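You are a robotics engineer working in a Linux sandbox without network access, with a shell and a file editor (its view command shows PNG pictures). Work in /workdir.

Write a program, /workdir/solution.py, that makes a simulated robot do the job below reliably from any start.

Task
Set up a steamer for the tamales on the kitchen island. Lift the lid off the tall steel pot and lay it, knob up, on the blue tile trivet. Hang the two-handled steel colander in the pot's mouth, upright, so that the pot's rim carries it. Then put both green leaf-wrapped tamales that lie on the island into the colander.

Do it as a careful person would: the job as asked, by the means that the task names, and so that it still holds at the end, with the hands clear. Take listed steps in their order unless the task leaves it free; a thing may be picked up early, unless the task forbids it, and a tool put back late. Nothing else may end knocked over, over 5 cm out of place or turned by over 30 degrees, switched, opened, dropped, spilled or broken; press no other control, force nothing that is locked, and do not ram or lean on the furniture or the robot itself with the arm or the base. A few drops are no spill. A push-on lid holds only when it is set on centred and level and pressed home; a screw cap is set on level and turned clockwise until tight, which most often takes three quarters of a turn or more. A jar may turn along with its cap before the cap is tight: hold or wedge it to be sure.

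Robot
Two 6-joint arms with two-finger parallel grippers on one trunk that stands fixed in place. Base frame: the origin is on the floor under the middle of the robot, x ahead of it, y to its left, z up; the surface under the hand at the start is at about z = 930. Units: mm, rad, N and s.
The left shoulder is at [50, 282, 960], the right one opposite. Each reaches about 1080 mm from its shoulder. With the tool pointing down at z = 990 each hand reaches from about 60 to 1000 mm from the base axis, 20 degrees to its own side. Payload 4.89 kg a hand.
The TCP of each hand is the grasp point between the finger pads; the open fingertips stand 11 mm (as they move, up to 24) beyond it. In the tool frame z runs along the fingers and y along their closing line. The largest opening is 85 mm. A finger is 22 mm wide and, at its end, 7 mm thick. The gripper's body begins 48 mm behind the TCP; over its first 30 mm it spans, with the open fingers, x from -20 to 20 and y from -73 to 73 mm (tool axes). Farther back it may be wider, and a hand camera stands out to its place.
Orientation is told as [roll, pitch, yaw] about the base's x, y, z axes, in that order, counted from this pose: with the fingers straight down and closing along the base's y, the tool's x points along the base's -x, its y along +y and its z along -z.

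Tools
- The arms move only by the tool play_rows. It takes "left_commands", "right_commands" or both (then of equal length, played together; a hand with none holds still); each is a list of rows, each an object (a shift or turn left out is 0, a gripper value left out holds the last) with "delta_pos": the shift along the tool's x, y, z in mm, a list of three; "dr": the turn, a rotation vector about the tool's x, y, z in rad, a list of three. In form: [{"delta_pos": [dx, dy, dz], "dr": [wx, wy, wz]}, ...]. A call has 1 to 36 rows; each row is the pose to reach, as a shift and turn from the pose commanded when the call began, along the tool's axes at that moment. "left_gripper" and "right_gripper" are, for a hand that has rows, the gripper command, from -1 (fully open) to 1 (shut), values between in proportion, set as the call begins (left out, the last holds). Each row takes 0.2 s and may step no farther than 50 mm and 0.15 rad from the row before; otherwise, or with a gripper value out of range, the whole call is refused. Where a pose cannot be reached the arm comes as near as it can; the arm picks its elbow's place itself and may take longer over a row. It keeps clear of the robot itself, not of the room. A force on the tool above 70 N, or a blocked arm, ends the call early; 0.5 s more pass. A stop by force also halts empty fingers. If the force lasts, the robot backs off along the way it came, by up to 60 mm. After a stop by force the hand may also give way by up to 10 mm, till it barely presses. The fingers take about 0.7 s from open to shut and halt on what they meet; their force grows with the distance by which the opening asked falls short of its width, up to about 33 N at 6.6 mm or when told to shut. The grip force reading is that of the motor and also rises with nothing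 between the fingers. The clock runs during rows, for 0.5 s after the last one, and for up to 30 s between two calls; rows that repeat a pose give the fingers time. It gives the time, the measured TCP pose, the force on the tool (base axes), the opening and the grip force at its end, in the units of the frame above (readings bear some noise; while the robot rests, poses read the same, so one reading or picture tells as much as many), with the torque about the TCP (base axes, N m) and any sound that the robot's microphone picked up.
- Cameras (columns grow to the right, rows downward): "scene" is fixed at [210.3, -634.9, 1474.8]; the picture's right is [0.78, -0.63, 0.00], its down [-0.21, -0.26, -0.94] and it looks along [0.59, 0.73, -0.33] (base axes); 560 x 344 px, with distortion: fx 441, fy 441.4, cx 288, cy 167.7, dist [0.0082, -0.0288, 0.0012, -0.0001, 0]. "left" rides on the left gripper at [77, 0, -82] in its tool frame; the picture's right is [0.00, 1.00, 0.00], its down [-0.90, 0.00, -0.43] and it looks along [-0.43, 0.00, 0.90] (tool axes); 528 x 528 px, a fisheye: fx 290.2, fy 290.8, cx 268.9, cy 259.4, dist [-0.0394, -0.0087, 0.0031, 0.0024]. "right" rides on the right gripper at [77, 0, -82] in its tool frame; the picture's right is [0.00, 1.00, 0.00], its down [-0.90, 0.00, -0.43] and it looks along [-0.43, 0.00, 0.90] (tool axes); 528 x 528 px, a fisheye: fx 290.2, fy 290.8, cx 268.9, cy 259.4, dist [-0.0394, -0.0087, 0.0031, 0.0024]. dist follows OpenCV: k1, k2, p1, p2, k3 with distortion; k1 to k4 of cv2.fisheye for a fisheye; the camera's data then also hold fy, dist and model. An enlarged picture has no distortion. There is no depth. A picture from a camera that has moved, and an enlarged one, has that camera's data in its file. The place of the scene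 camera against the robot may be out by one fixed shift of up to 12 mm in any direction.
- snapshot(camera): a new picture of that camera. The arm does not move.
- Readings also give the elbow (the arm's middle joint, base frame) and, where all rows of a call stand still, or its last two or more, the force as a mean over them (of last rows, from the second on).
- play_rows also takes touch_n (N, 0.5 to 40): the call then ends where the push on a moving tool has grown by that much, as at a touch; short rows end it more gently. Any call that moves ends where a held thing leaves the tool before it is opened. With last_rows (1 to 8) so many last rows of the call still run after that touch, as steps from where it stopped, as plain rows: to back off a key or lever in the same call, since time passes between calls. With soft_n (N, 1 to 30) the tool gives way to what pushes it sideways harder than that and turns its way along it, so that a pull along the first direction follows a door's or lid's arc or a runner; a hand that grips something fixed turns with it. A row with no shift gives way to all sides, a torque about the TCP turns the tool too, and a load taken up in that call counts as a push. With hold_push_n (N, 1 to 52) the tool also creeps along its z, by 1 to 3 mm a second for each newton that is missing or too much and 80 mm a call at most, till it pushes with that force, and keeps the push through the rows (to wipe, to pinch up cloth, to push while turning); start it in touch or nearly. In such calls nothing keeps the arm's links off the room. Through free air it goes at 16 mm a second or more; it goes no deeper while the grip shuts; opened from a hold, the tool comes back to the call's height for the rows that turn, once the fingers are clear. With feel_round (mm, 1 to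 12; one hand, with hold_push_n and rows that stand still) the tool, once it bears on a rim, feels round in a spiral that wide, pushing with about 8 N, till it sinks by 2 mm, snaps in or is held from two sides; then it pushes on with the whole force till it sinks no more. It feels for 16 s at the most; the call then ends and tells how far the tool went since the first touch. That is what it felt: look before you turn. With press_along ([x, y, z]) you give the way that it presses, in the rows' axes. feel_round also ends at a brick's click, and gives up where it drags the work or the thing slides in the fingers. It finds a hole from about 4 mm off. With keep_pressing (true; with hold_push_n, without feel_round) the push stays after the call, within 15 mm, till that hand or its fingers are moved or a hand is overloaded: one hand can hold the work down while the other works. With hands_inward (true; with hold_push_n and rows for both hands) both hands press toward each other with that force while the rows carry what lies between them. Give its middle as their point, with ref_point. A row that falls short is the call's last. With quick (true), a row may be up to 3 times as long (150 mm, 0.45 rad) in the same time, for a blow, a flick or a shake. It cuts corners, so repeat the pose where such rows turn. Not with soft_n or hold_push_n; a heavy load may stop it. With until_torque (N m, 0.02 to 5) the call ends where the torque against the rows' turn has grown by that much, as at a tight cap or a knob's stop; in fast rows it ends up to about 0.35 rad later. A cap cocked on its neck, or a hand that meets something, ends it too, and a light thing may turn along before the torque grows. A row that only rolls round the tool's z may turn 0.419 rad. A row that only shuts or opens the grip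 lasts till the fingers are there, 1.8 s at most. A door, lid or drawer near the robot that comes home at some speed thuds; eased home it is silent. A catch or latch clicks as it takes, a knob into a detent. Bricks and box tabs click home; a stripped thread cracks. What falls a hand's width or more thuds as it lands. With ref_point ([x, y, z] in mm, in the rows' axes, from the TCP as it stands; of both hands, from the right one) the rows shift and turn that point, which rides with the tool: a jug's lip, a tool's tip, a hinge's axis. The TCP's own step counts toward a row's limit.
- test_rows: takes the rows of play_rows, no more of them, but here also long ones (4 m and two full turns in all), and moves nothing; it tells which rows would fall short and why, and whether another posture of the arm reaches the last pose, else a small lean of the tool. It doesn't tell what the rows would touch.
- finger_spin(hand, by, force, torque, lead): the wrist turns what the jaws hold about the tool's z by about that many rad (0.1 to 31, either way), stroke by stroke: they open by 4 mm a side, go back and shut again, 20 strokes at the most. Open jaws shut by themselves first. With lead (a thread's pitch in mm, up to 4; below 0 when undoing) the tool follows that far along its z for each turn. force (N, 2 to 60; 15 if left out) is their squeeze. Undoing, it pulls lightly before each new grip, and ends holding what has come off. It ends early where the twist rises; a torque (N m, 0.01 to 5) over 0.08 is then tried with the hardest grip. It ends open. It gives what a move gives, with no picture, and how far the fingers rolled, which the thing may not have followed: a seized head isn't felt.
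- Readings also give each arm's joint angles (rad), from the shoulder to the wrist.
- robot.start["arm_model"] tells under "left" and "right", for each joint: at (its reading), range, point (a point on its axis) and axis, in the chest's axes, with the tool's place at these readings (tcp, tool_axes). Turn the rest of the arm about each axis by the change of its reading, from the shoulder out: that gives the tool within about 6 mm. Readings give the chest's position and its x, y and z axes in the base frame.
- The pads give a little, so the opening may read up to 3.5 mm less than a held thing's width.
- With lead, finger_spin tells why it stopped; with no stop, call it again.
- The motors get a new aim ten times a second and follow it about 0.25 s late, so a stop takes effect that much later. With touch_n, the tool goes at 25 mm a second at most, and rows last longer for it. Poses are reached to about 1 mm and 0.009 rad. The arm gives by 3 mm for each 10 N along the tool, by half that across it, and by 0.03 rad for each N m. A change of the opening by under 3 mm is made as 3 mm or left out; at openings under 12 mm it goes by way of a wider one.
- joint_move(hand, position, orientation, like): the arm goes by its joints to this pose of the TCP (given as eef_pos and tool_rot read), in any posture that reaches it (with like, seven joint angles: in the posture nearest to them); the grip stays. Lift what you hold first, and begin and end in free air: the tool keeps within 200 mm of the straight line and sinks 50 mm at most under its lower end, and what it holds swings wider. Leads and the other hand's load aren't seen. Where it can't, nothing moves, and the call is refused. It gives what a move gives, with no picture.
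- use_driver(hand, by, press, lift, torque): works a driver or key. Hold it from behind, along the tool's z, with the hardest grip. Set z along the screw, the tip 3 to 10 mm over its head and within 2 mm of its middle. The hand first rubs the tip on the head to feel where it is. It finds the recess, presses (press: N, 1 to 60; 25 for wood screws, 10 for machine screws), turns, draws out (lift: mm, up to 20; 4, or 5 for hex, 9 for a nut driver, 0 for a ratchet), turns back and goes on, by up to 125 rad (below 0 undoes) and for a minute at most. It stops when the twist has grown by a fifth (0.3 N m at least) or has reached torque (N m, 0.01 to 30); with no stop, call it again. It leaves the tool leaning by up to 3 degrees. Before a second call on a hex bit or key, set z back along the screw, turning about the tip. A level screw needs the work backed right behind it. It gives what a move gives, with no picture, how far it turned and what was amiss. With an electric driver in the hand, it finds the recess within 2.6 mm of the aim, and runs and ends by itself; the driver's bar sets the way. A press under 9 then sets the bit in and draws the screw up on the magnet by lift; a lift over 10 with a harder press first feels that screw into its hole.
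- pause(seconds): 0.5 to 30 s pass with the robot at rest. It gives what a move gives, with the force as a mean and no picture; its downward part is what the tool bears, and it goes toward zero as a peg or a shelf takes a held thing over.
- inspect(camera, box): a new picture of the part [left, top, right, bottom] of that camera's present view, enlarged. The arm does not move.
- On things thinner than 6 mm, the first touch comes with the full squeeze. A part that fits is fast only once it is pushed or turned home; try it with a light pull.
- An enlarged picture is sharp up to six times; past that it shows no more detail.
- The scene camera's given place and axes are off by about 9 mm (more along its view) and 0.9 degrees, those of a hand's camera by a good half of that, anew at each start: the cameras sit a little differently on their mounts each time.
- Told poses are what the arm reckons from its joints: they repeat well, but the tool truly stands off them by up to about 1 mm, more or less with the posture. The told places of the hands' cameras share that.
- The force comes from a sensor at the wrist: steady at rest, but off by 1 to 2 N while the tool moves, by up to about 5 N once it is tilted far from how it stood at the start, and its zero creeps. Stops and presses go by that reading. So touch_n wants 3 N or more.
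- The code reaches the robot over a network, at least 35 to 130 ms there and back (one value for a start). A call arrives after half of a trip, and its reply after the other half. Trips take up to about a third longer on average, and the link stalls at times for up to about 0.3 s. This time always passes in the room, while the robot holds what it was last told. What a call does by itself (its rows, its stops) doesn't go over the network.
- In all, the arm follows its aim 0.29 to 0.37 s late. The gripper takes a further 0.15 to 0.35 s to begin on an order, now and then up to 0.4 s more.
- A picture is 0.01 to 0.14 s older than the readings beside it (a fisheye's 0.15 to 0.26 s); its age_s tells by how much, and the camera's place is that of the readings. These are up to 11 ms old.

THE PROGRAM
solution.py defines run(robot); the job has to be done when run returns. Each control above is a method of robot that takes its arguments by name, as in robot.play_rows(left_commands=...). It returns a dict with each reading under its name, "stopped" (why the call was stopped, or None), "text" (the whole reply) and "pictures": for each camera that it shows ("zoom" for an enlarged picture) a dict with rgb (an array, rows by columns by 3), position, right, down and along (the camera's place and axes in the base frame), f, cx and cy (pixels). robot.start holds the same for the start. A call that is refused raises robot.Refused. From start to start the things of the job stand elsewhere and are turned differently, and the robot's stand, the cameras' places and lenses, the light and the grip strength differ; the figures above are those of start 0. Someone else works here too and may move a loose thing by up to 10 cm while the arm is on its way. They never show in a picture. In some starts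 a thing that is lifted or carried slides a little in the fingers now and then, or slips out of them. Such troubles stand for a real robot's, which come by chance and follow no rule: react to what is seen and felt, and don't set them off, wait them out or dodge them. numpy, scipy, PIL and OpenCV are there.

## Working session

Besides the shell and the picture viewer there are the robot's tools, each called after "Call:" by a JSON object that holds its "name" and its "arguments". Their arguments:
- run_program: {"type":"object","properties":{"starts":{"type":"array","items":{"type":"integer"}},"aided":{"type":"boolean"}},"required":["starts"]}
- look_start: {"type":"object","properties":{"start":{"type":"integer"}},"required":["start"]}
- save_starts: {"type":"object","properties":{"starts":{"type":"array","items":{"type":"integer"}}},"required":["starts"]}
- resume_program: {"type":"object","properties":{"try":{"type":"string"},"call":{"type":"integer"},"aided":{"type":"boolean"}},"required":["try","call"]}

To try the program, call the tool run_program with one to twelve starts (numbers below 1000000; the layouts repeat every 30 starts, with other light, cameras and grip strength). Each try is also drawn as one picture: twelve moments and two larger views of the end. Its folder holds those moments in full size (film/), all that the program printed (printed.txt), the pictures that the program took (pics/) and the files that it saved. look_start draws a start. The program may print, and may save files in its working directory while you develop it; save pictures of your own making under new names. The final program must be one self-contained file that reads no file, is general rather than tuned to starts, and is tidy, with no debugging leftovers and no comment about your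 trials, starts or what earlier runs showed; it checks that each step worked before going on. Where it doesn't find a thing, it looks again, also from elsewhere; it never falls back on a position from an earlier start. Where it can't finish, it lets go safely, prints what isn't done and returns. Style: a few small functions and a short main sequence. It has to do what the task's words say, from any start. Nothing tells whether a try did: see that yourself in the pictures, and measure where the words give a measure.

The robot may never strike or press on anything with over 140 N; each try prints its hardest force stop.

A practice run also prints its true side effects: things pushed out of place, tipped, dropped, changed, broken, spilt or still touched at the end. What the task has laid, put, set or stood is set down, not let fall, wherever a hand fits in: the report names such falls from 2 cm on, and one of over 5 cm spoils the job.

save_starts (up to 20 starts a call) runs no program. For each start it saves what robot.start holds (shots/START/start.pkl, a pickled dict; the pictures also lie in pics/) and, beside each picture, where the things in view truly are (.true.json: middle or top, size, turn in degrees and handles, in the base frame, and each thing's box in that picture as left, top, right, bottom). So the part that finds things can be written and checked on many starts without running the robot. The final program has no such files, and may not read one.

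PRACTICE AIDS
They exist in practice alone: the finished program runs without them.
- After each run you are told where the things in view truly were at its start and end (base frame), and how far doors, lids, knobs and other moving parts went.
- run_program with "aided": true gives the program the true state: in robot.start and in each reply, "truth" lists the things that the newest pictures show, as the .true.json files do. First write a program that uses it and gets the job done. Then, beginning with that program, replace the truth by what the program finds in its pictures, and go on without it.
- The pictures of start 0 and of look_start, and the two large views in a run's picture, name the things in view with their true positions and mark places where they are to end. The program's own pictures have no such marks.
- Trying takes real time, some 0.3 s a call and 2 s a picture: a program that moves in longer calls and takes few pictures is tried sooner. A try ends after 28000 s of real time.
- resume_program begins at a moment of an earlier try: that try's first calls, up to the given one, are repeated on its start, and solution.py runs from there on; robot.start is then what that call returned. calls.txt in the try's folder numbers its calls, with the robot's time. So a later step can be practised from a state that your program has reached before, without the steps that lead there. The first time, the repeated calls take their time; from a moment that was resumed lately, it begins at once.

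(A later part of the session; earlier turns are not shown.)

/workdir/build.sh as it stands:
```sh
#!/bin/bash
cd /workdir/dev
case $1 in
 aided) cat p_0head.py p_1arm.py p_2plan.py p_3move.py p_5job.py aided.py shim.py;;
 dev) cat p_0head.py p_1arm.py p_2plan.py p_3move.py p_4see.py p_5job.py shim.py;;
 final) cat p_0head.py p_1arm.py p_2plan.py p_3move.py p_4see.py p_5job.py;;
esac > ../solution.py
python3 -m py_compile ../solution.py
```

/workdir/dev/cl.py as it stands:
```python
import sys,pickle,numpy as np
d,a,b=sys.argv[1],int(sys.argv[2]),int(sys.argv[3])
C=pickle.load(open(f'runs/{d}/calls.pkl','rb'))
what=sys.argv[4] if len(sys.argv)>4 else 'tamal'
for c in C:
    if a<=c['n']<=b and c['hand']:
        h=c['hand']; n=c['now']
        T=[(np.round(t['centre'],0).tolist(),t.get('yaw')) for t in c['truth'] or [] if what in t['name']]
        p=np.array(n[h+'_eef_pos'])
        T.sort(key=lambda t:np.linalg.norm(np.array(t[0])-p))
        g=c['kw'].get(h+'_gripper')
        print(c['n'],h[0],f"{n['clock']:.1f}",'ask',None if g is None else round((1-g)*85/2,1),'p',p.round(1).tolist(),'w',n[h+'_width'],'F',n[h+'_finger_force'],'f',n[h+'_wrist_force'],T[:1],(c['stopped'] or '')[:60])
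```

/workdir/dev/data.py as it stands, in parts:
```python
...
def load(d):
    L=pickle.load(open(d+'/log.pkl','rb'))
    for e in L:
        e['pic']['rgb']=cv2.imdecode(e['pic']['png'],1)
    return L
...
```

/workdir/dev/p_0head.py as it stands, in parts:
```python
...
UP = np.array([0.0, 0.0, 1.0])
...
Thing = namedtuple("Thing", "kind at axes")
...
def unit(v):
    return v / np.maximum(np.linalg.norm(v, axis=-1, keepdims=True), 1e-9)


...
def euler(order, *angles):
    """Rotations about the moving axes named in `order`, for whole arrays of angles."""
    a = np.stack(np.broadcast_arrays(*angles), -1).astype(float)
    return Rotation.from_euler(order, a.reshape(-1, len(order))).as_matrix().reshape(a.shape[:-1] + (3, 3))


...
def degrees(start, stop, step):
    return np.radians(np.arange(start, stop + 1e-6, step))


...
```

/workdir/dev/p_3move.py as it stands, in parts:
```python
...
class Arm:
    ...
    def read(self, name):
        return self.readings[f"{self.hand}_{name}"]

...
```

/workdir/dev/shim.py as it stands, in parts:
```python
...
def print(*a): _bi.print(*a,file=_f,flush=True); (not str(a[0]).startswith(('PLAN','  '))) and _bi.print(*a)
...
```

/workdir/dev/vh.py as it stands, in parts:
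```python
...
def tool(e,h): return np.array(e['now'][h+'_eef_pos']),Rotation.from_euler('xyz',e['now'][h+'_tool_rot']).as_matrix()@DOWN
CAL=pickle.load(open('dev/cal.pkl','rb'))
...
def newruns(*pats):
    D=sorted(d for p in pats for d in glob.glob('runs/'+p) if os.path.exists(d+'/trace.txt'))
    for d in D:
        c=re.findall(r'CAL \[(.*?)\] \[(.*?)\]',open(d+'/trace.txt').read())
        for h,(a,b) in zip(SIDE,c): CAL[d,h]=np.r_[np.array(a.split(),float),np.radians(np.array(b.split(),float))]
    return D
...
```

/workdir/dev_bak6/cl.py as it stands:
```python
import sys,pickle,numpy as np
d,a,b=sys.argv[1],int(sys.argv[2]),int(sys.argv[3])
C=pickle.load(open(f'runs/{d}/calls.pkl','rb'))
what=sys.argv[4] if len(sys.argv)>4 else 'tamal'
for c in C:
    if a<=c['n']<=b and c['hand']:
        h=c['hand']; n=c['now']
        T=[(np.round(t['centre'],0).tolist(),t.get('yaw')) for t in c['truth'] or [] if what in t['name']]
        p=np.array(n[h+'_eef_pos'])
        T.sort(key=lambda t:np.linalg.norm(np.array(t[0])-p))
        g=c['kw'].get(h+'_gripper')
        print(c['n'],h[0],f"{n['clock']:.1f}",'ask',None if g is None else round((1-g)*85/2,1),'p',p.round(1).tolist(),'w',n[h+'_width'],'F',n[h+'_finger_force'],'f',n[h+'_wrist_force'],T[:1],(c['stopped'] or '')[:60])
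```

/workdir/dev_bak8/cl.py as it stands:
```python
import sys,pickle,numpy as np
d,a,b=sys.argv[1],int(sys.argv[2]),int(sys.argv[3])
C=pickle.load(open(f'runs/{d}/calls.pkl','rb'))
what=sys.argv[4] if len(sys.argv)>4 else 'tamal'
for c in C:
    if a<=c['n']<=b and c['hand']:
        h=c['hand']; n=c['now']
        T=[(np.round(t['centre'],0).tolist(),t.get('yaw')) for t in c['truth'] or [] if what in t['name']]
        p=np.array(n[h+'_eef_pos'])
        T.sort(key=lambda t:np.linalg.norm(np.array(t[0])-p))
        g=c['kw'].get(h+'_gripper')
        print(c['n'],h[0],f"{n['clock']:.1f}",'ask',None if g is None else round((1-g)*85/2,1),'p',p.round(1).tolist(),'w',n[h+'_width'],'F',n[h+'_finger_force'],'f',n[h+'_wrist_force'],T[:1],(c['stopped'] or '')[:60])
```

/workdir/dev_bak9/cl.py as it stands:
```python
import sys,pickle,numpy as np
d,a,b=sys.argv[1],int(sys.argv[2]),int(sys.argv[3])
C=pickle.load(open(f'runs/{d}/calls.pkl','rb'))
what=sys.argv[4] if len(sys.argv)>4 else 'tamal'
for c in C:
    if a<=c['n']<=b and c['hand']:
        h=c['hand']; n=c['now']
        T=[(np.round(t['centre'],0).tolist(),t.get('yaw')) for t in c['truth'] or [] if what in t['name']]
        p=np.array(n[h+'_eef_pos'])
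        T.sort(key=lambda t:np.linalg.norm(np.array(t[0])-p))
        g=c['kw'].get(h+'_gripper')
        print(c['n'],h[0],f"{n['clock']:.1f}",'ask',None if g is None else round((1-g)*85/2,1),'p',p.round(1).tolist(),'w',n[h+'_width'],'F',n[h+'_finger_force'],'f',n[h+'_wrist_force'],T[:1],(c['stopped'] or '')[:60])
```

Call:
{"name": "run_program", "arguments": {"starts": [200,201,202,203,204,205,206,207,208,209,210,211], "aided": false}}

```text
start 200: the program ran to its end; ended at 246 s after 134 calls; force stops 0; side effects: none; picture: runs/075_start200/film.png
truly, at the start (base frame, mm): stock pot lid middle [895.0, -3.0, 1123.0], turned -19.0 degrees; tile trivet middle [606.0, 314.0, 934.0], turned 49.0 degrees; colander middle [467.0, 20.0, 992.0], turned 90.0 degrees; stock pot middle [895.0, -3.0, 1016.0], turned -19.0 degrees; leaf-wrapped tamal middle [493.0, -224.0, 944.0], turned 103.0 degrees; leaf-wrapped tamal middle [815.0, -305.0, 944.0], turned -20.0 degrees; block of cheese middle [437.0, 320.0, 950.0]
truly, at the end (base frame, mm): stock pot lid middle [604.0, 313.0, 965.0], turned 32.0 degrees; tile trivet middle [606.0, 314.0, 934.0], turned 49.0 degrees; colander middle [893.0, -4.0, 1087.0], turned 115.0 degrees; stock pot middle [895.0, -3.0, 1016.0], turned -19.0 degrees; leaf-wrapped tamal middle [891.0, -3.0, 1079.0], turned 142.0 degrees; leaf-wrapped tamal middle [889.0, -5.0, 1107.0], turned 8.0 degrees

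start 201: the program ran to its end; ended at 290 s after 139 calls; force stops 0; side effects: none; picture: runs/075_start201/film.png
truly, at the start (base frame, mm): stock pot lid middle [912.0, 134.0, 1123.0], turned -162.0 degrees; tile trivet middle [802.0, 415.0, 934.0], turned -37.0 degrees; colander middle [493.0, 111.0, 992.0], turned -13.0 degrees; stock pot middle [912.0, 134.0, 1016.0], turned -162.0 degrees; leaf-wrapped tamal middle [777.0, -131.0, 944.0], turned -10.0 degrees; leaf-wrapped tamal middle [800.0, -234.0, 944.0], turned 10.0 degrees; block of cheese middle [530.0, 368.0, 950.0]
truly, at the end (base frame, mm): stock pot lid middle [797.0, 412.0, 965.0], turned -101.0 degrees; tile trivet middle [802.0, 415.0, 934.0], turned -37.0 degrees; colander middle [910.0, 132.0, 1087.0], turned -53.0 degrees; stock pot middle [912.0, 134.0, 1016.0], turned -162.0 degrees; leaf-wrapped tamal middle [906.0, 131.0, 1080.0], turned 7.0 degrees; leaf-wrapped tamal middle [912.0, 132.0, 1107.0], turned 8.0 degrees

start 202: the program ran to its end; ended at 345 s after 167 calls; force stops 0; side effects: none; picture: runs/075_start202/film.png
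truly, at the start (base frame, mm): stock pot lid middle [944.0, 171.0, 1123.0], turned -4.0 degrees; tile trivet middle [862.0, 413.0, 934.0], turned -112.0 degrees; colander middle [600.0, -13.0, 992.0], turned -124.0 degrees; stock pot middle [944.0, 171.0, 1016.0], turned -4.0 degrees; leaf-wrapped tamal middle [886.0, -70.0, 944.0], turned -170.0 degrees; leaf-wrapped tamal middle [882.0, -207.0, 944.0], turned 116.0 degrees
truly, at the end (base frame, mm): stock pot lid middle [858.0, 411.0, 965.0], turned 44.0 degrees; tile trivet middle [862.0, 413.0, 934.0], turned -112.0 degrees; colander middle [943.0, 171.0, 1087.0], turned -155.0 degrees; stock pot middle [944.0, 171.0, 1016.0], turned -4.0 degrees; leaf-wrapped tamal middle [946.0, 171.0, 1107.0], turned -171.0 degrees; leaf-wrapped tamal middle [942.0, 172.0, 1079.0], turned 157.0 degrees

start 203: the program ran to its end; ended at 245 s after 134 calls; force stops 0; side effects: none; picture: runs/075_start203/film.png
truly, at the start (base frame, mm): stock pot lid middle [896.0, 13.0, 1123.0], turned -99.0 degrees; tile trivet middle [841.0, 356.0, 934.0], turned -102.0 degrees; colander middle [492.0, 59.0, 992.0], turned 76.0 degrees; stock pot middle [896.0, 13.0, 1016.0], turned -99.0 degrees; leaf-wrapped tamal middle [614.0, -319.0, 944.0], turned 8.0 degrees; leaf-wrapped tamal middle [857.0, -302.0, 944.0], turned -114.0 degrees
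truly, at the end (base frame, mm): stock pot lid middle [840.0, 357.0, 965.0], turned -118.0 degrees; tile trivet middle [841.0, 356.0, 934.0], turned -102.0 degrees; colander middle [895.0, 12.0, 1087.0], turned 99.0 degrees; stock pot middle [896.0, 13.0, 1016.0], turned -99.0 degrees; leaf-wrapped tamal middle [897.0, 18.0, 1079.0], turned -7.0 degrees; leaf-wrapped tamal middle [889.0, 14.0, 1106.0], turned -143.0 degrees

start 204: the program ran to its end; ended at 266 s after 136 calls; force stops 0; side effects: none; picture: runs/075_start204/film.png
truly, at the start (base frame, mm): stock pot lid middle [804.0, -8.0, 1123.0], turned -10.0 degrees; tile trivet middle [682.0, 288.0, 934.0], turned -167.0 degrees; colander middle [481.0, 41.0, 992.0], turned -179.0 degrees; stock pot middle [804.0, -8.0, 1016.0], turned -10.0 degrees; leaf-wrapped tamal middle [630.0, -263.0, 944.0], turned -70.0 degrees; leaf-wrapped tamal middle [912.0, -301.0, 944.0], turned 102.0 degrees; block of cheese middle [453.0, 320.0, 950.0]
truly, at the end (base frame, mm): stock pot lid middle [681.0, 288.0, 965.0], turned 26.0 degrees; tile trivet middle [682.0, 288.0, 934.0], turned -167.0 degrees; colander middle [803.0, -7.0, 1087.0], turned 126.0 degrees; stock pot middle [804.0, -8.0, 1016.0], turned -10.0 degrees; leaf-wrapped tamal middle [807.0, -6.0, 1079.0], turned 10.0 degrees; leaf-wrapped tamal middle [805.0, -8.0, 1107.0], turned -175.0 degrees

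start 205: the program ran to its end; ended at 795 s after 273 calls; force stops 0; side effects: leaf-wrapped tamal was let fall 3 cm into its place; picture: runs/075_start205/film.png
truly, at the start (base frame, mm): stock pot lid middle [1063.0, -217.0, 1123.0], turned -11.0 degrees; tile trivet middle [897.0, 209.0, 934.0], turned -90.0 degrees; colander middle [505.0, -202.0, 992.0], turned 0.0 degrees; stock pot middle [1063.0, -217.0, 1016.0], turned -11.0 degrees; leaf-wrapped tamal middle [577.0, -484.0, 944.0], turned 153.0 degrees; leaf-wrapped tamal middle [900.0, -449.0, 944.0], turned 144.0 degrees; block of cheese middle [599.0, 120.0, 950.0]
truly, at the end (base frame, mm): stock pot lid middle [894.0, 208.0, 965.0], turned 106.0 degrees; tile trivet middle [897.0, 209.0, 934.0], turned -90.0 degrees; colander middle [1044.0, -211.0, 1088.0], turned 72.0 degrees; stock pot middle [1054.0, -216.0, 1016.0], turned -10.0 degrees; leaf-wrapped tamal middle [1036.0, -225.0, 1082.0], turned 23.0 degrees; leaf-wrapped tamal middle [1055.0, -202.0, 1102.0], turned 172.0 degrees
No arm can hang the colander in the pot.
No arm can hang the colander in the pot.

start 206: the program ran to its end; ended at 257 s after 138 calls; force stops 0; side effects: none; picture: runs/075_start206/film.png
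truly, at the start (base frame, mm): stock pot lid middle [830.0, 46.0, 1123.0], turned 90.0 degrees; tile trivet middle [928.0, 307.0, 934.0], turned -171.0 degrees; colander middle [525.0, 83.0, 992.0], turned 115.0 degrees; stock pot middle [830.0, 46.0, 1016.0], turned 90.0 degrees; leaf-wrapped tamal middle [464.0, -192.0, 944.0], turned 20.0 degrees; leaf-wrapped tamal middle [744.0, -189.0, 944.0], turned -32.0 degrees
truly, at the end (base frame, mm): stock pot lid middle [926.0, 309.0, 965.0], turned 126.0 degrees; tile trivet middle [928.0, 307.0, 934.0], turned -171.0 degrees; colander middle [831.0, 46.0, 1087.0], turned 83.0 degrees; stock pot middle [830.0, 46.0, 1016.0], turned 90.0 degrees; leaf-wrapped tamal middle [833.0, 45.0, 1079.0], turned -4.0 degrees; leaf-wrapped tamal middle [831.0, 43.0, 1107.0], turned 11.0 degrees

start 207: the program ran to its end; ended at 356 s after 182 calls; force stops 0; side effects: none; picture: runs/075_start207/film.png
truly, at the start (base frame, mm): stock pot lid middle [913.0, 102.0, 1123.0], turned 85.0 degrees; tile trivet middle [684.0, 338.0, 934.0], turned -97.0 degrees; colander middle [490.0, 46.0, 992.0], turned 6.0 degrees; stock pot middle [913.0, 102.0, 1016.0], turned 85.0 degrees; leaf-wrapped tamal middle [441.0, -303.0, 944.0], turned -180.0 degrees; leaf-wrapped tamal middle [1004.0, -202.0, 944.0], turned -91.0 degrees; block of cheese middle [489.0, 320.0, 950.0]
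truly, at the end (base frame, mm): stock pot lid middle [681.0, 338.0, 965.0], turned 152.0 degrees; tile trivet middle [684.0, 338.0, 934.0], turned -97.0 degrees; colander middle [912.0, 102.0, 1087.0], turned 76.0 degrees; stock pot middle [913.0, 102.0, 1016.0], turned 85.0 degrees; leaf-wrapped tamal middle [910.0, 102.0, 1079.0], turned -174.0 degrees; leaf-wrapped tamal middle [917.0, 99.0, 1106.0], turned -23.0 degrees
The right arm did not get there: stopped in row 4 (right hand): the held thing left the tool; the commanded pose is now the measured one.
The right arm did not get there: stopped in row 28 (right hand): the held thing left the tool; the commanded pose is now the measured one.

start 208: the program ran to its end; ended at 452 s after 222 calls; force stops 0; side effects: none; picture: runs/075_start208/film.png
truly, at the start (base frame, mm): stock pot lid middle [895.0, 85.0, 1123.0], turned -173.0 degrees; tile trivet middle [699.0, 370.0, 934.0], turned -105.0 degrees; colander middle [561.0, -59.0, 992.0], turned -90.0 degrees; stock pot middle [895.0, 85.0, 1016.0], turned -173.0 degrees; leaf-wrapped tamal middle [844.0, -267.0, 944.0], turned 170.0 degrees; leaf-wrapped tamal middle [1061.0, -195.0, 944.0], turned 80.0 degrees
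truly, at the end (base frame, mm): stock pot lid middle [698.0, 368.0, 965.0], turned 169.0 degrees; tile trivet middle [699.0, 370.0, 934.0], turned -105.0 degrees; colander middle [894.0, 85.0, 1087.0], turned -115.0 degrees; stock pot middle [895.0, 85.0, 1016.0], turned -173.0 degrees; leaf-wrapped tamal middle [890.0, 82.0, 1079.0], turned 8.0 degrees; leaf-wrapped tamal middle [900.0, 81.0, 1106.0], turned 38.0 degrees
The right arm did not get there: stopped in row 13 (right hand): the held thing left the tool; the commanded pose is now the measured one.
The right arm did not get there: it fell short.

start 209: the program ran to its end; ended at 531 s after 249 calls; force stops 0; side effects: none; picture: runs/075_start209/film.png
truly, at the start (base frame, mm): stock pot lid middle [968.0, 72.0, 1123.0], turned 177.0 degrees; tile trivet middle [883.0, 331.0, 934.0], turned 71.0 degrees; colander middle [593.0, 36.0, 992.0], turned -96.0 degrees; stock pot middle [968.0, 72.0, 1016.0], turned 177.0 degrees; leaf-wrapped tamal middle [840.0, -205.0, 944.0], turned -131.0 degrees; leaf-wrapped tamal middle [1075.0, -234.0, 944.0], turned 33.0 degrees
truly, at the end (base frame, mm): stock pot lid middle [878.0, 330.0, 965.0], turned 154.0 degrees; tile trivet middle [883.0, 331.0, 934.0], turned 71.0 degrees; colander middle [968.0, 72.0, 1087.0], turned -130.0 degrees; stock pot middle [968.0, 72.0, 1016.0], turned 177.0 degrees; leaf-wrapped tamal middle [977.0, 71.0, 1079.0], turned 4.0 degrees; leaf-wrapped tamal middle [964.0, 73.0, 1105.0], turned 158.0 degrees
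The left arm did not get there: stopped in row 13 (left hand): the held thing left the tool; the commanded pose is now the measured one.
The left arm did not get there: stopped in row 5 (left hand): the held thing left the tool; the commanded pose is now the measured one.

start 210: the program ran to its end; ended at 342 s after 173 calls; force stops 0; side effects: none; picture: runs/075_start210/film.png
truly, at the start (base frame, mm): stock pot lid middle [935.0, 117.0, 1123.0], turned 151.0 degrees; tile trivet middle [959.0, 465.0, 934.0], turned -104.0 degrees; colander middle [567.0, 242.0, 992.0], turned -93.0 degrees; stock pot middle [935.0, 117.0, 1016.0], turned 151.0 degrees; leaf-wrapped tamal middle [688.0, -66.0, 944.0], turned -102.0 degrees; leaf-wrapped tamal middle [963.0, -205.0, 944.0], turned 55.0 degrees
truly, at the end (base frame, mm): stock pot lid middle [953.0, 463.0, 965.0], turned 157.0 degrees; tile trivet middle [959.0, 465.0, 934.0], turned -104.0 degrees; colander middle [935.0, 116.0, 1087.0], turned -156.0 degrees; stock pot middle [935.0, 117.0, 1016.0], turned 151.0 degrees; leaf-wrapped tamal middle [939.0, 115.0, 1079.0], turned -25.0 degrees; leaf-wrapped tamal middle [924.0, 116.0, 1105.0], turned 158.0 degrees
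The tamal is not where it was.

start 211: the program ran to its end; ended at 265 s after 156 calls; force stops 0; side effects: none; picture: runs/075_start211/film.png
truly, at the start (base frame, mm): stock pot lid middle [909.0, 67.0, 1123.0], turned -100.0 degrees; tile trivet middle [803.0, 373.0, 934.0], turned 147.0 degrees; colander middle [551.0, 80.0, 992.0], turned 84.0 degrees; stock pot middle [909.0, 67.0, 1016.0], turned -100.0 degrees; leaf-wrapped tamal middle [768.0, -266.0, 944.0], turned 102.0 degrees; leaf-wrapped tamal middle [1014.0, -179.0, 944.0], turned -174.0 degrees
truly, at the end (base frame, mm): stock pot lid middle [800.0, 373.0, 965.0], turned -123.0 degrees; tile trivet middle [803.0, 373.0, 934.0], turned 147.0 degrees; colander middle [908.0, 68.0, 1087.0], turned 39.0 degrees; stock pot middle [909.0, 67.0, 1016.0], turned -100.0 degrees; leaf-wrapped tamal middle [899.0, 73.0, 1079.0], turned 156.0 degrees; leaf-wrapped tamal middle [910.0, 66.0, 1105.0], turned -38.0 degrees
The right arm did not get there: stopped in row 33 (right hand): the held thing left the tool; the commanded pose is now the measured one.
```

```bash
cd /workdir; cmp solution.py runs/075_start205/solution.py && echo same; head -5 runs/075_start205/calls.txt | cut -c1-200; grep -v "snapshot\|pause" runs/075_start205/calls.txt | cut -c1-110 | sed -n 28,130p
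```

```text
same
1 3.5 s play_rows
2 4.6 s pause
3 4.7 s snapshot
4 12.1 s play_rows
5 13.2 s pause
64 111.3 s play_rows
65 113.3 s play_rows
66 117.0 s play_rows
71 126.8 s play_rows
74 129.5 s play_rows
77 134.5 s play_rows
80 138.3 s play_rows
81 139.3 s play_rows
82 140.9 s play_rows
83 147.1 s play_rows
88 151.8 s play_rows
89 156.4 s play_rows
90 158.3 s play_rows
91 159.3 s play_rows
92 161.3 s play_rows
93 168.1 s play_rows
98 178.8 s play_rows
101 181.8 s play_rows
104 186.8 s play_rows
107 190.7 s play_rows
108 191.7 s play_rows
109 193.5 s play_rows
110 199.7 s play_rows
115 204.5 s play_rows
116 209.0 s play_rows
117 211.1 s play_rows
118 212.1 s play_rows
119 214.0 s play_rows
120 221.2 s play_rows
129 255.7 s play_rows
130 257.6 s play_rows
131 260.2 s play_rows
132 264.1 s play_rows
133 265.8 s play_rows
134 274.0 s play_rows
135 275.7 s play_rows
144 319.2 s play_rows
145 320.7 s play_rows
146 323.5 s play_rows
147 327.4 s play_rows
148 329.1 s play_rows
149 337.3 s play_rows
150 338.9 s play_rows
155 378.5 s play_rows
156 380.2 s play_rows
157 382.7 s play_rows
158 386.7 s play_rows
159 388.4 s play_rows
160 396.6 s play_rows
161 398.1 s play_rows
166 438.5 s play_rows
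167 440.0 s play_rows
168 442.5 s play_rows
169 446.5 s play_rows
170 448.2 s play_rows
171 456.3 s play_rows
172 457.9 s play_rows
177 495.0 s play_rows
178 496.5 s play_rows
179 499.1 s play_rows
180 503.0 s play_rows
181 504.7 s play_rows
182 512.9 s play_rows
183 514.4 s play_rows
188 551.7 s play_rows
189 553.3 s play_rows
190 555.9 s play_rows
191 559.8 s play_rows
192 561.5 s play_rows
193 569.7 s play_rows
194 571.2 s play_rows
199 607.0 s play_rows
200 608.7 s play_rows
201 611.5 s play_rows
202 615.4 s play_rows
203 617.1 s play_rows
204 625.3 s play_rows
205 627.0 s play_rows
210 662.8 s play_rows
213 665.2 s play_rows
216 669.5 s play_rows
219 672.1 s play_rows
220 676.2 s play_rows
221 677.8 s play_rows
222 678.7 s play_rows
223 680.3 s play_rows
224 687.1 s play_rows
229 693.3 s play_rows
230 697.6 s play_rows
231 699.8 s play_rows
232 700.7 s play_rows
233 702.8 s play_rows
236 707.9 s play_rows
241 737.7 s play_rows
242 740.3 s play_rows
245 742.8 s play_rows
248 747.3 s play_rows
251 749.8 s play_rows
252 754.5 s play_rows
253 756.1 s play_rows
254 757.0 s play_rows
255 758.5 s play_rows
256 765.8 s play_rows
```

View /workdir/runs/075_start205/film.png

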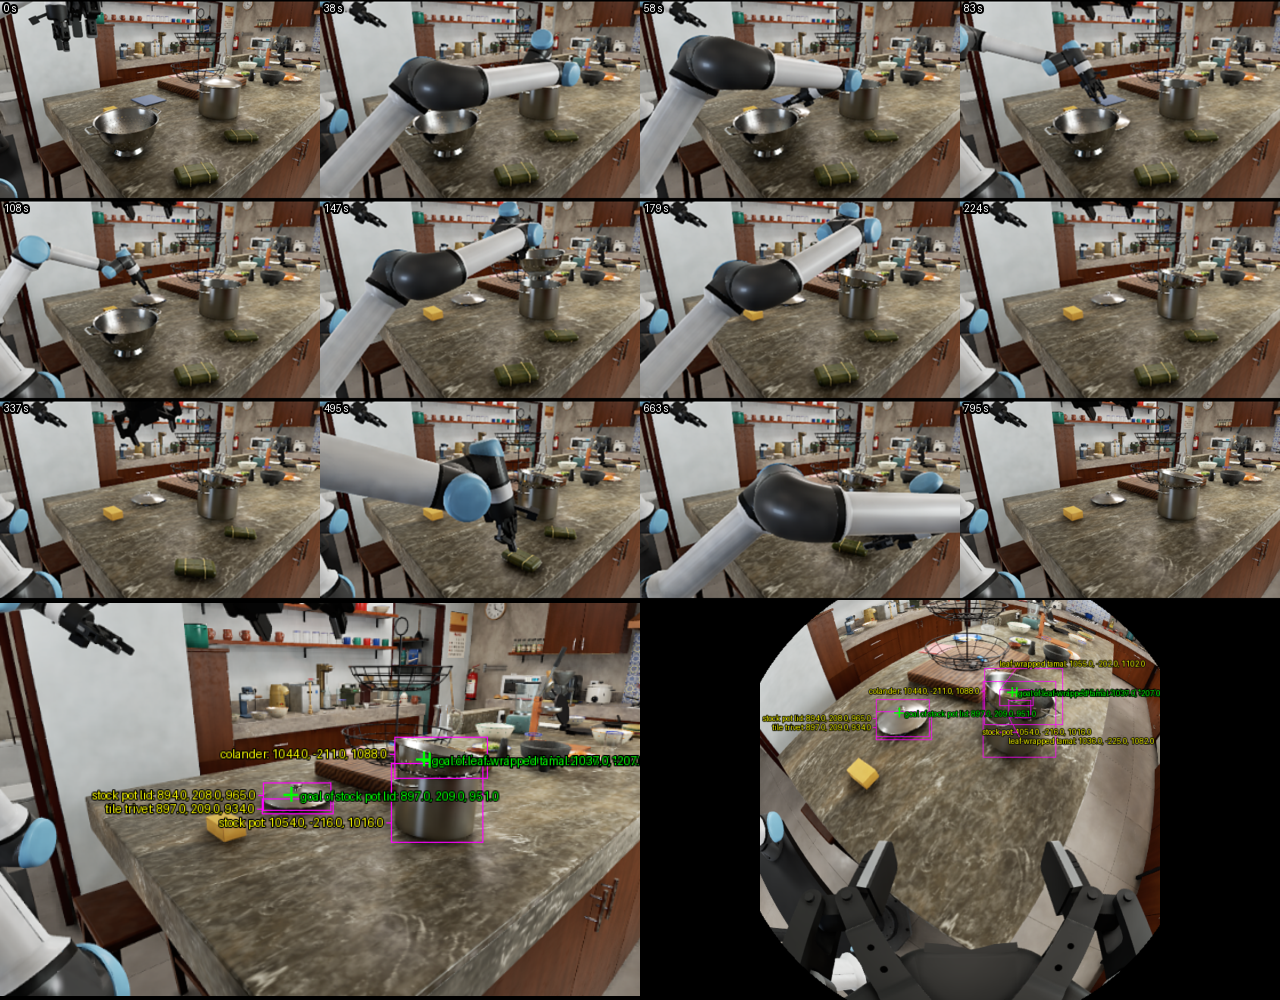

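```bash
cd /workdir && cp solution.py final_075.py && ./build.sh dev
```

```text
(no output)
```

Call:
{"name": "run_program", "arguments": {"starts": [205,235,265,295], "aided": true}}

```text
start 205: the program ran to its end; ended at 498 s after 251 calls; force stops 0; side effects: none; picture: runs/076_start205/film.png
truly, at the start (base frame, mm): stock pot lid middle [1063.0, -217.0, 1123.0], turned -11.0 degrees; tile trivet middle [897.0, 209.0, 934.0], turned -90.0 degrees; colander middle [505.0, -202.0, 992.0], turned 0.0 degrees; stock pot middle [1063.0, -217.0, 1016.0], turned -11.0 degrees; leaf-wrapped tamal middle [577.0, -484.0, 944.0], turned 153.0 degrees; leaf-wrapped tamal middle [900.0, -449.0, 944.0], turned 144.0 degrees; block of cheese middle [599.0, 120.0, 950.0]
truly, at the end (base frame, mm): stock pot lid middle [895.0, 207.0, 965.0], turned 106.0 degrees; tile trivet middle [897.0, 209.0, 934.0], turned -90.0 degrees; colander middle [1055.0, -210.0, 1088.0], turned 42.0 degrees; stock pot middle [1052.0, -215.0, 1016.0], turned -10.0 degrees; leaf-wrapped tamal middle [1048.0, -221.0, 1105.0], turned 24.0 degrees; leaf-wrapped tamal middle [1060.0, -212.0, 1079.0], turned 173.0 degrees
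The tamal does not go down there.

start 235: the program ran to its end; ended at 390 s after 189 calls; force stops 0; side effects: leaf-wrapped tamal was let fall 2 cm into its place; picture: runs/076_start235/film.png
truly, at the start (base frame, mm): stock pot lid middle [1063.0, -217.0, 1123.0], turned -11.0 degrees; tile trivet middle [897.0, 209.0, 934.0], turned -90.0 degrees; colander middle [505.0, -202.0, 992.0], turned 0.0 degrees; stock pot middle [1063.0, -217.0, 1016.0], turned -11.0 degrees; leaf-wrapped tamal middle [577.0, -484.0, 944.0], turned 153.0 degrees; leaf-wrapped tamal middle [900.0, -449.0, 944.0], turned 144.0 degrees
truly, at the end (base frame, mm): stock pot lid middle [894.0, 209.0, 965.0], turned -22.0 degrees; tile trivet middle [897.0, 209.0, 934.0], turned -90.0 degrees; colander middle [1063.0, -219.0, 1087.0], turned 54.0 degrees; stock pot middle [1061.0, -219.0, 1016.0], turned -12.0 degrees; leaf-wrapped tamal middle [1052.0, -218.0, 1076.0], turned 171.0 degrees; leaf-wrapped tamal middle [1069.0, -227.0, 1101.0], turned 173.0 degrees

start 265: the program ran to its end; ended at 453 s after 207 calls; force stops 0; side effects: none; picture: runs/076_start265/film.png
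truly, at the start (base frame, mm): stock pot lid middle [1063.0, -217.0, 1123.0], turned -11.0 degrees; tile trivet middle [897.0, 209.0, 934.0], turned -90.0 degrees; colander middle [505.0, -202.0, 992.0], turned 0.0 degrees; stock pot middle [1063.0, -217.0, 1016.0], turned -11.0 degrees; leaf-wrapped tamal middle [577.0, -484.0, 944.0], turned 153.0 degrees; leaf-wrapped tamal middle [900.0, -449.0, 944.0], turned 144.0 degrees
truly, at the end (base frame, mm): stock pot lid middle [895.0, 212.0, 965.0], turned 101.0 degrees; tile trivet middle [897.0, 209.0, 934.0], turned -90.0 degrees; colander middle [1063.0, -221.0, 1087.0], turned 53.0 degrees; stock pot middle [1061.0, -220.0, 1016.0], turned -13.0 degrees; leaf-wrapped tamal middle [1066.0, -224.0, 1101.0], turned 175.0 degrees; leaf-wrapped tamal middle [1051.0, -219.0, 1076.0], turned 169.0 degrees
The tamal is not where it was.
The right arm did not get there: stopped in row 4 (right hand): the held thing left the tool; the commanded pose is now the measured one.

start 295: the program ran to its end; ended at 375 s after 179 calls; force stops 0; side effects: leaf-wrapped tamal was let fall 2 cm into its place; picture: runs/076_start295/film.png
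truly, at the start (base frame, mm): stock pot lid middle [1063.0, -217.0, 1123.0], turned -11.0 degrees; tile trivet middle [897.0, 209.0, 934.0], turned -90.0 degrees; colander middle [505.0, -202.0, 992.0], turned 0.0 degrees; stock pot middle [1063.0, -217.0, 1016.0], turned -11.0 degrees; leaf-wrapped tamal middle [577.0, -484.0, 944.0], turned 153.0 degrees; leaf-wrapped tamal middle [900.0, -449.0, 944.0], turned 144.0 degrees; block of cheese middle [599.0, 120.0, 950.0]
truly, at the end (base frame, mm): stock pot lid middle [894.0, 207.0, 965.0], turned 110.0 degrees; tile trivet middle [897.0, 209.0, 934.0], turned -90.0 degrees; colander middle [1058.0, -220.0, 1087.0], turned 52.0 degrees; stock pot middle [1059.0, -221.0, 1016.0], turned -12.0 degrees; leaf-wrapped tamal middle [1047.0, -224.0, 1079.0], turned 172.0 degrees; leaf-wrapped tamal middle [1066.0, -222.0, 1103.0], turned 173.0 degrees
The tamal is not where it was.
```

```bash
cd /workdir; for s in 205 235 265 295; do echo == $s; grep "LOAD colander" -A2 runs/076_start$s/trace.txt | cut -c1-110; done; python3 dev/cl.py 076_start205 76 122 colander | cut -c1-175; grep -n "PLAN\|LOAD tamal\|does not" runs/076_start205/trace.txt | cut -c1-130
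```

```text
== 205
  [87] LOAD colander[1038, -225, 1257] t8 e[1, -8, 0] -> pot[1059, -218, 1102] t0 e[-4, -1, 0]
    [89] stop stopped in row 20 (right hand): the force on the tool changed by as much as was asked; the
  [97] SURVEY True in=0 colander[1055, -220, 1150] t10 e[-7, -6, 1] 0.47 | lid[899, 207, 982] t0 e[4, 0, -4] 0
--
  [114] LOAD colander[1029, -224, 1256] t9 e[-2, -5, 0] -> pot[1050, -216, 1102] t0 e[-3, -1, 0]
    [116] stop stopped in row 21 (right hand): the force on the tool changed by as much as was asked; the
  [124] SURVEY True in=0 colander[1049, -217, 1150] t0 e[-3, -5, 0] 0.42 | lid[898, 206, 982] t0 e[3, -1, -4] 
== 235
  [89] LOAD colander[1037, -218, 1260] t8 e[-1, 4, 0] -> pot[1058, -216, 1102] t0 e[-5, 1, 0]
    [91] stop stopped in row 21 (right hand): the force on the tool changed by as much as was asked; the
  [99] SURVEY True in=0 colander[1061, -216, 1150] t0 e[1, 1, 0] 0.39 | lid[895, 213, 982] t5 e[0, 3, -4] 0.44
== 265
  [87] LOAD colander[1038, -215, 1258] t9 e[-3, -2, 2] -> pot[1061, -217, 1102] t0 e[-2, 0, 0]
    [89] stop stopped in row 22 (right hand): the force on the tool changed by as much as was asked; the
  [97] SURVEY True in=0 colander[1061, -215, 1150] t0 e[-2, 1, 0] 0.42 | lid[898, 214, 982] t5 e[2, 1, -4] 0.4
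== 295
  [87] LOAD colander[1037, -223, 1260] t9 e[1, -2, 1] -> pot[1062, -218, 1102] t0 e[-1, -1, 0]
    [89] stop stopped in row 21 (right hand): the force on the tool changed by as much as was asked; the
  [97] SURVEY True in=0 colander[1064, -216, 1150] t0 e[5, -2, 0] 0.31 | lid[900, 207, 982] t0 e[6, 0, -4] 0.5
77 r 131.8 ask None p [503.3, -92.6, 1034.7] w 44.8 F 0.1 f [0.4, 1.6, 0.5] [([505.0, -202.0, 992.0], 0.0)] 
80 r 136.1 ask 0.0 p [503.2, -92.7, 1035.0] w 5.6 F 41.2 f [0.3, 1.3, 0.6] [([506.0, -201.0, 993.0], 1.0)] 
81 r 137.1 ask None p [503.1, -92.7, 1035.0] w 5.6 F 41.3 f [0.1, 1.5, 0.6] [([506.0, -201.0, 993.0], 1.0)] 
82 r 138.6 ask None p [493.5, -92.1, 1064.4] w 5.6 F 41.3 f [1.0, 1.4, -3.7] [([496.0, -201.0, 1023.0], 1.0)] 
83 r 144.7 ask None p [952.5, -157.7, 1226.2] w 5.6 F 41.4 f [0.3, 0.9, -1.3] [([1046.0, -218.0, 1196.0], 55.0)] 
88 r 149.3 ask None p [950.7, -145.5, 1228.3] w 5.6 F 41.3 f [0.5, 0.8, -1.7] [([1042.0, -209.0, 1197.0], 53.0)] 
89 r 153.9 ask None p [970.2, -146.3, 1143.9] w 5.6 F 41.0 f [0.7, -0.1, -0.6] [([1057.0, -210.0, 1103.0], 52.0)] stopped in row 20 (right hand): the force on the tool change
90 r 155.9 ask 34.0 p [970.3, -146.5, 1143.9] w 33.9 F 0.1 f [0.6, 0.3, 1.8] [([1057.0, -210.0, 1088.0], 52.0)] 
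91 r 156.8 ask None p [970.3, -146.5, 1143.8] w 33.9 F 0.1 f [0.5, 0.3, 1.8] [([1057.0, -210.0, 1088.0], 52.0)] 
92 r 158.8 ask None p [926.9, -163.2, 1198.7] w 33.9 F 0.0 f [0.2, 0.8, 2.0] [([1055.0, -204.0, 1088.0], 57.0)] 
93 r 165.5 ask 85.0 p [481.7, -400.3, 1400.8] w 84.7 F 0.0 f [0.7, 0.6, 3.1] [([1055.0, -204.0, 1088.0], 57.0)] 
98 r 176.1 ask 44.0 p [936.2, -196.4, 1205.7] w 44.8 F 0.2 f [0.0, -0.1, 1.9] [([1055.0, -204.0, 1088.0], 57.0)] 
101 r 179.2 ask None p [943.8, -183.0, 1185.5] w 44.8 F 0.1 f [-0.6, -1.0, 1.8] [([1055.0, -204.0, 1088.0], 57.0)] 
104 r 184.1 ask None p [956.5, -168.7, 1147.3] w 44.8 F 0.1 f [0.6, -0.3, 2.4] [([1055.0, -204.0, 1088.0], 57.0)] 
107 r 188.2 ask 0.0 p [957.5, -168.8, 1148.0] w 7.7 F 42.3 f [5.0, -0.2, 4.0] [([1051.0, -204.0, 1088.0], 56.0)] 
108 r 189.1 ask None p [957.3, -168.6, 1148.0] w 7.7 F 42.4 f [3.5, -0.1, 4.8] [([1051.0, -204.0, 1088.0], 56.0)] 
109 r 190.7 ask None p [945.8, -169.7, 1175.4] w 7.3 F 42.6 f [0.5, -0.5, -1.9] [([1037.0, -208.0, 1114.0], 54.0)] 
110 r 194.8 ask None p [945.4, -158.4, 1226.3] w 7.3 F 42.8 f [0.7, 0.4, -1.0] [([1040.0, -219.0, 1194.0], 46.0)] 
115 r 199.5 ask None p [943.5, -147.7, 1229.1] w 7.3 F 42.7 f [0.3, 0.7, -1.3] [([1036.0, -211.0, 1195.0], 44.0)] 
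116 r 204.5 ask None p [964.8, -147.9, 1136.0] w 7.3 F 42.6 f [3.1, -1.4, -1.1] [([1052.0, -212.0, 1093.0], 44.0)] stopped in row 21 (right hand): the force on the tool change
117 r 206.4 ask 34.0 p [963.8, -147.0, 1135.4] w 33.6 F 0.1 f [0.5, 0.3, 1.4] [([1052.0, -212.0, 1088.0], 44.0)] 
118 r 207.4 ask None p [963.8, -147.0, 1135.4] w 33.6 F 0.0 f [0.2, 0.1, 1.4] [([1052.0, -212.0, 1088.0], 44.0)] 
119 r 209.3 ask None p [921.0, -163.2, 1190.3] w 33.6 F 0.1 f [0.5, 0.1, 1.2] [([1052.0, -212.0, 1088.0], 44.0)] 
120 r 216.0 ask 85.0 p [481.4, -401.9, 1400.2] w 85.0 F 0.1 f [0.9, 0.6, 3.5] [([1052.0, -212.0, 1088.0], 44.0)] 
4:  [16] PLAN lid left -inf None
5:  [16] PLAN lid right -23.3 [703. -66. 984.]
12:  [43] PLAN lid left 9.0 [889. 209. 994.]
19:  [70] PLAN colander right -3.7 [ 975. -158. 1130.]
26:  [97] PLAN colander right -2.6 [ 967. -158. 1130.]
33:  [124] PLAN tamal right -34.3 [1043. -218. 1116.]
37:  [144] LOAD tamal[995, -217, 1186] t10 e[0, -1, -1] -> colander[1049, -216, 1150] t0 e[-3, -4, 0]
38:  [149] LOAD tamal[949, -217, 1188] t0 e[-1, -1, -1] -> colander[1050, -216, 1150] t0 e[-2, -4, 0]
40:  [157] LOAD tamal[950, -216, 1188] t0 e[1, -1, 0] -> colander[1054, -213, 1150] t0 e[-2, -4, 0]
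42:  [165] LOAD tamal[955, -213, 1189] t0 e[1, 0, 1] -> colander[1054, -213, 1150] t0 e[-3, -3, 0]
44:The tamal does not go down there.
45:  [174] LOAD tamal[578, -487, 993] t0 e[0, -1, 0]
49:  [187] PLAN tamal right -26.9 [1057. -218. 1094.]
53:  [207] LOAD tamal[1020, -218, 1189] t22 e[-1, -1, 1] -> colander[1051, -216, 1150] t5 e[-1, -3, 0]
56:  [220] PLAN tamal right -8.3 [1044. -220. 1109.]
60:  [239] LOAD tamal[1020, -247, 1188] t10 e[-1, -2, 0] -> colander[1051, -219, 1150] t5 e[-1, -4, 0]
```

```bash
cd /workdir && cat dev/data.py; cat > dev/h1.py <<'E'
# dataset of in-hand colander looks -> dev/hang.pkl
exec(open('dev/vh.py').read())
out=[]
for d in newruns('05*','06*','07*'):
    if not os.path.exists(d+'/calls.pkl'): continue
    C=pickle.load(open(d+'/calls.pkl','rb')); raw=pickle.load(open(d+'/log.pkl','rb'))
    ns=[e['n'] for e in raw if e['tag']=='load colander']
    if not ns or (d,'right') not in CAL: continue
    tr=open(d+'/trace.txt').read()
    closes=[(int(n),np.array(eval(p),float),int(t)) for n,p,t in re.findall(r'\[(\d+)\] CLOSE colander(\[.*?\]) t(\d+)',tr)]
    done=set()
    for n in ns[1::2]:
        g=[c for c in C if c['n']<n and c['hand'] and c['kw'].get(c['hand']+'_gripper')==1.0]
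        if not g: continue
        g=g[-1]; h=g['hand']
        if g['n'] in done: continue
        done.add(g['n'])
        cl=[c for c in closes if c[0]<g['n']]
        if len(cl)<3 or cl[-2][1][2]>1060: continue
        before=[c for c in C if c['n']<g['n'] and c['truth'] and any(t['name']=='colander' for t in c['truth'])][-1]
        t0=[t for t in before['truth'] if t['name']=='colander'][0]
        T=[t for c in C if n-3<=c['n']<=n for t in c['truth'] or [] if t['name']=='colander']
        if not T: continue
        p,R=tool(before,h); seen=Thing('colander',cl[-2][1],euler('Z',np.radians(t0['yaw'])))
        E=[e for e in raw if e['n'] in (n-2,n)]
        p1,R1=tool(E[-1],h)
        held=Thing('colander',p1+R1@((seen.at-p)@R),R1@R.T@seen.axes)
        skew=np.degrees(np.arcsin(R[2,0]/np.cos(np.radians(16))))
        out.append(dict(d=d,n=n,h=h,E=E,held=tuple(held),grip=p1,R=R1,true=np.array(T[-1]['centre'],float),skew=skew,w=E[-1]['now'][h+'_width']))
pickle.dump(out,open('dev/hang.pkl','wb')); print(len(out))
for o in out:
    held=Thing(*o['held']); rad=unit((held.at-o['grip'])*[1,1,0]); tan=np.cross(UP,rad)
    e=held.at-62.5*held.axes[:,2]-o['true']
    if np.linalg.norm(e)>4: print(o['d'][5:],o['n'],f"skew {o['skew']:.0f} w {o['w']}",np.array([e@rad,e@tan,e[2]]).round())
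E
python3 dev/h1.py
```

```text
import pickle,glob,cv2,numpy as np
def load(d):
    L=pickle.load(open(d+'/log.pkl','rb'))
    for e in L:
        e['pic']['rgb']=cv2.imdecode(e['pic']['png'],1)
    return L
def save(path,ims,cols,scale=1.0):
    ims=[cv2.resize(i if i.ndim==3 else np.dstack([i]*3),None,fx=scale,fy=scale,interpolation=cv2.INTER_AREA) for i in ims]
    h=max(i.shape[0] for i in ims); w=max(i.shape[1] for i in ims); rows=-(-len(ims)//cols)
    M=np.zeros((rows*h,cols*w,3),np.uint8)
    for k,i in enumerate(ims): M[k//cols*h:k//cols*h+i.shape[0],k%cols*w:k%cols*w+i.shape[1]]=i
    cv2.imwrite(path,M[...,::-1])
97
051_start33 62 skew 1 w 5.9 [-3.  1. -5.]
051_start35 62 skew 0 w 4.8 [-1. -4. -3.]
051_start37 62 skew -0 w 6.0 [ 2. -0. 38.]
051_start43 73 skew -1 w 6.5 [-3.  5. -1.]
051_start63 62 skew -0 w 6.4 [-2. -4. -2.]
052_start30 60 skew 0 w 5.6 [-1.  2.  8.]
052_start7 60 skew -0 w 5.6 [1. 1. 6.]
065_start33 62 skew -0 w 5.7 [-4.  0. -6.]
065_start44 62 skew -0 w 7.6 [-1. -4.  6.]
066_start47 60 skew 0 w 6.0 [ 0. -3. -3.]
066_start48 60 skew 0 w 7.6 [-2.  3.  4.]
067_start64 62 skew -0 w 5.9 [-1. -6.  1.]
068_start101 60 skew -0 w 5.9 [-1. -4. -1.]
068_start104 60 skew 0 w 5.2 [-2. -4. -1.]
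068_start107 60 skew -0 w 5.2 [-1.  5. -1.]
068_start93 62 skew 0 w 6.9 [-1.  4. -1.]
070_start99 60 skew 0 w 6.8 [-2.  3. -3.]
072_start85 89 skew 0 w 5.2 [-1. -4. -1.]
073_start132 60 skew -20 w 6.5 [ 1.  5. -0.]
073_start145 87 skew -30 w 6.0 [-1. -9.  0.]
073_start175 87 skew -30 w 7.1 [ 1. -7.  5.]
073_start85 87 skew -30 w 6.8 [ 0. -9. -1.]
```

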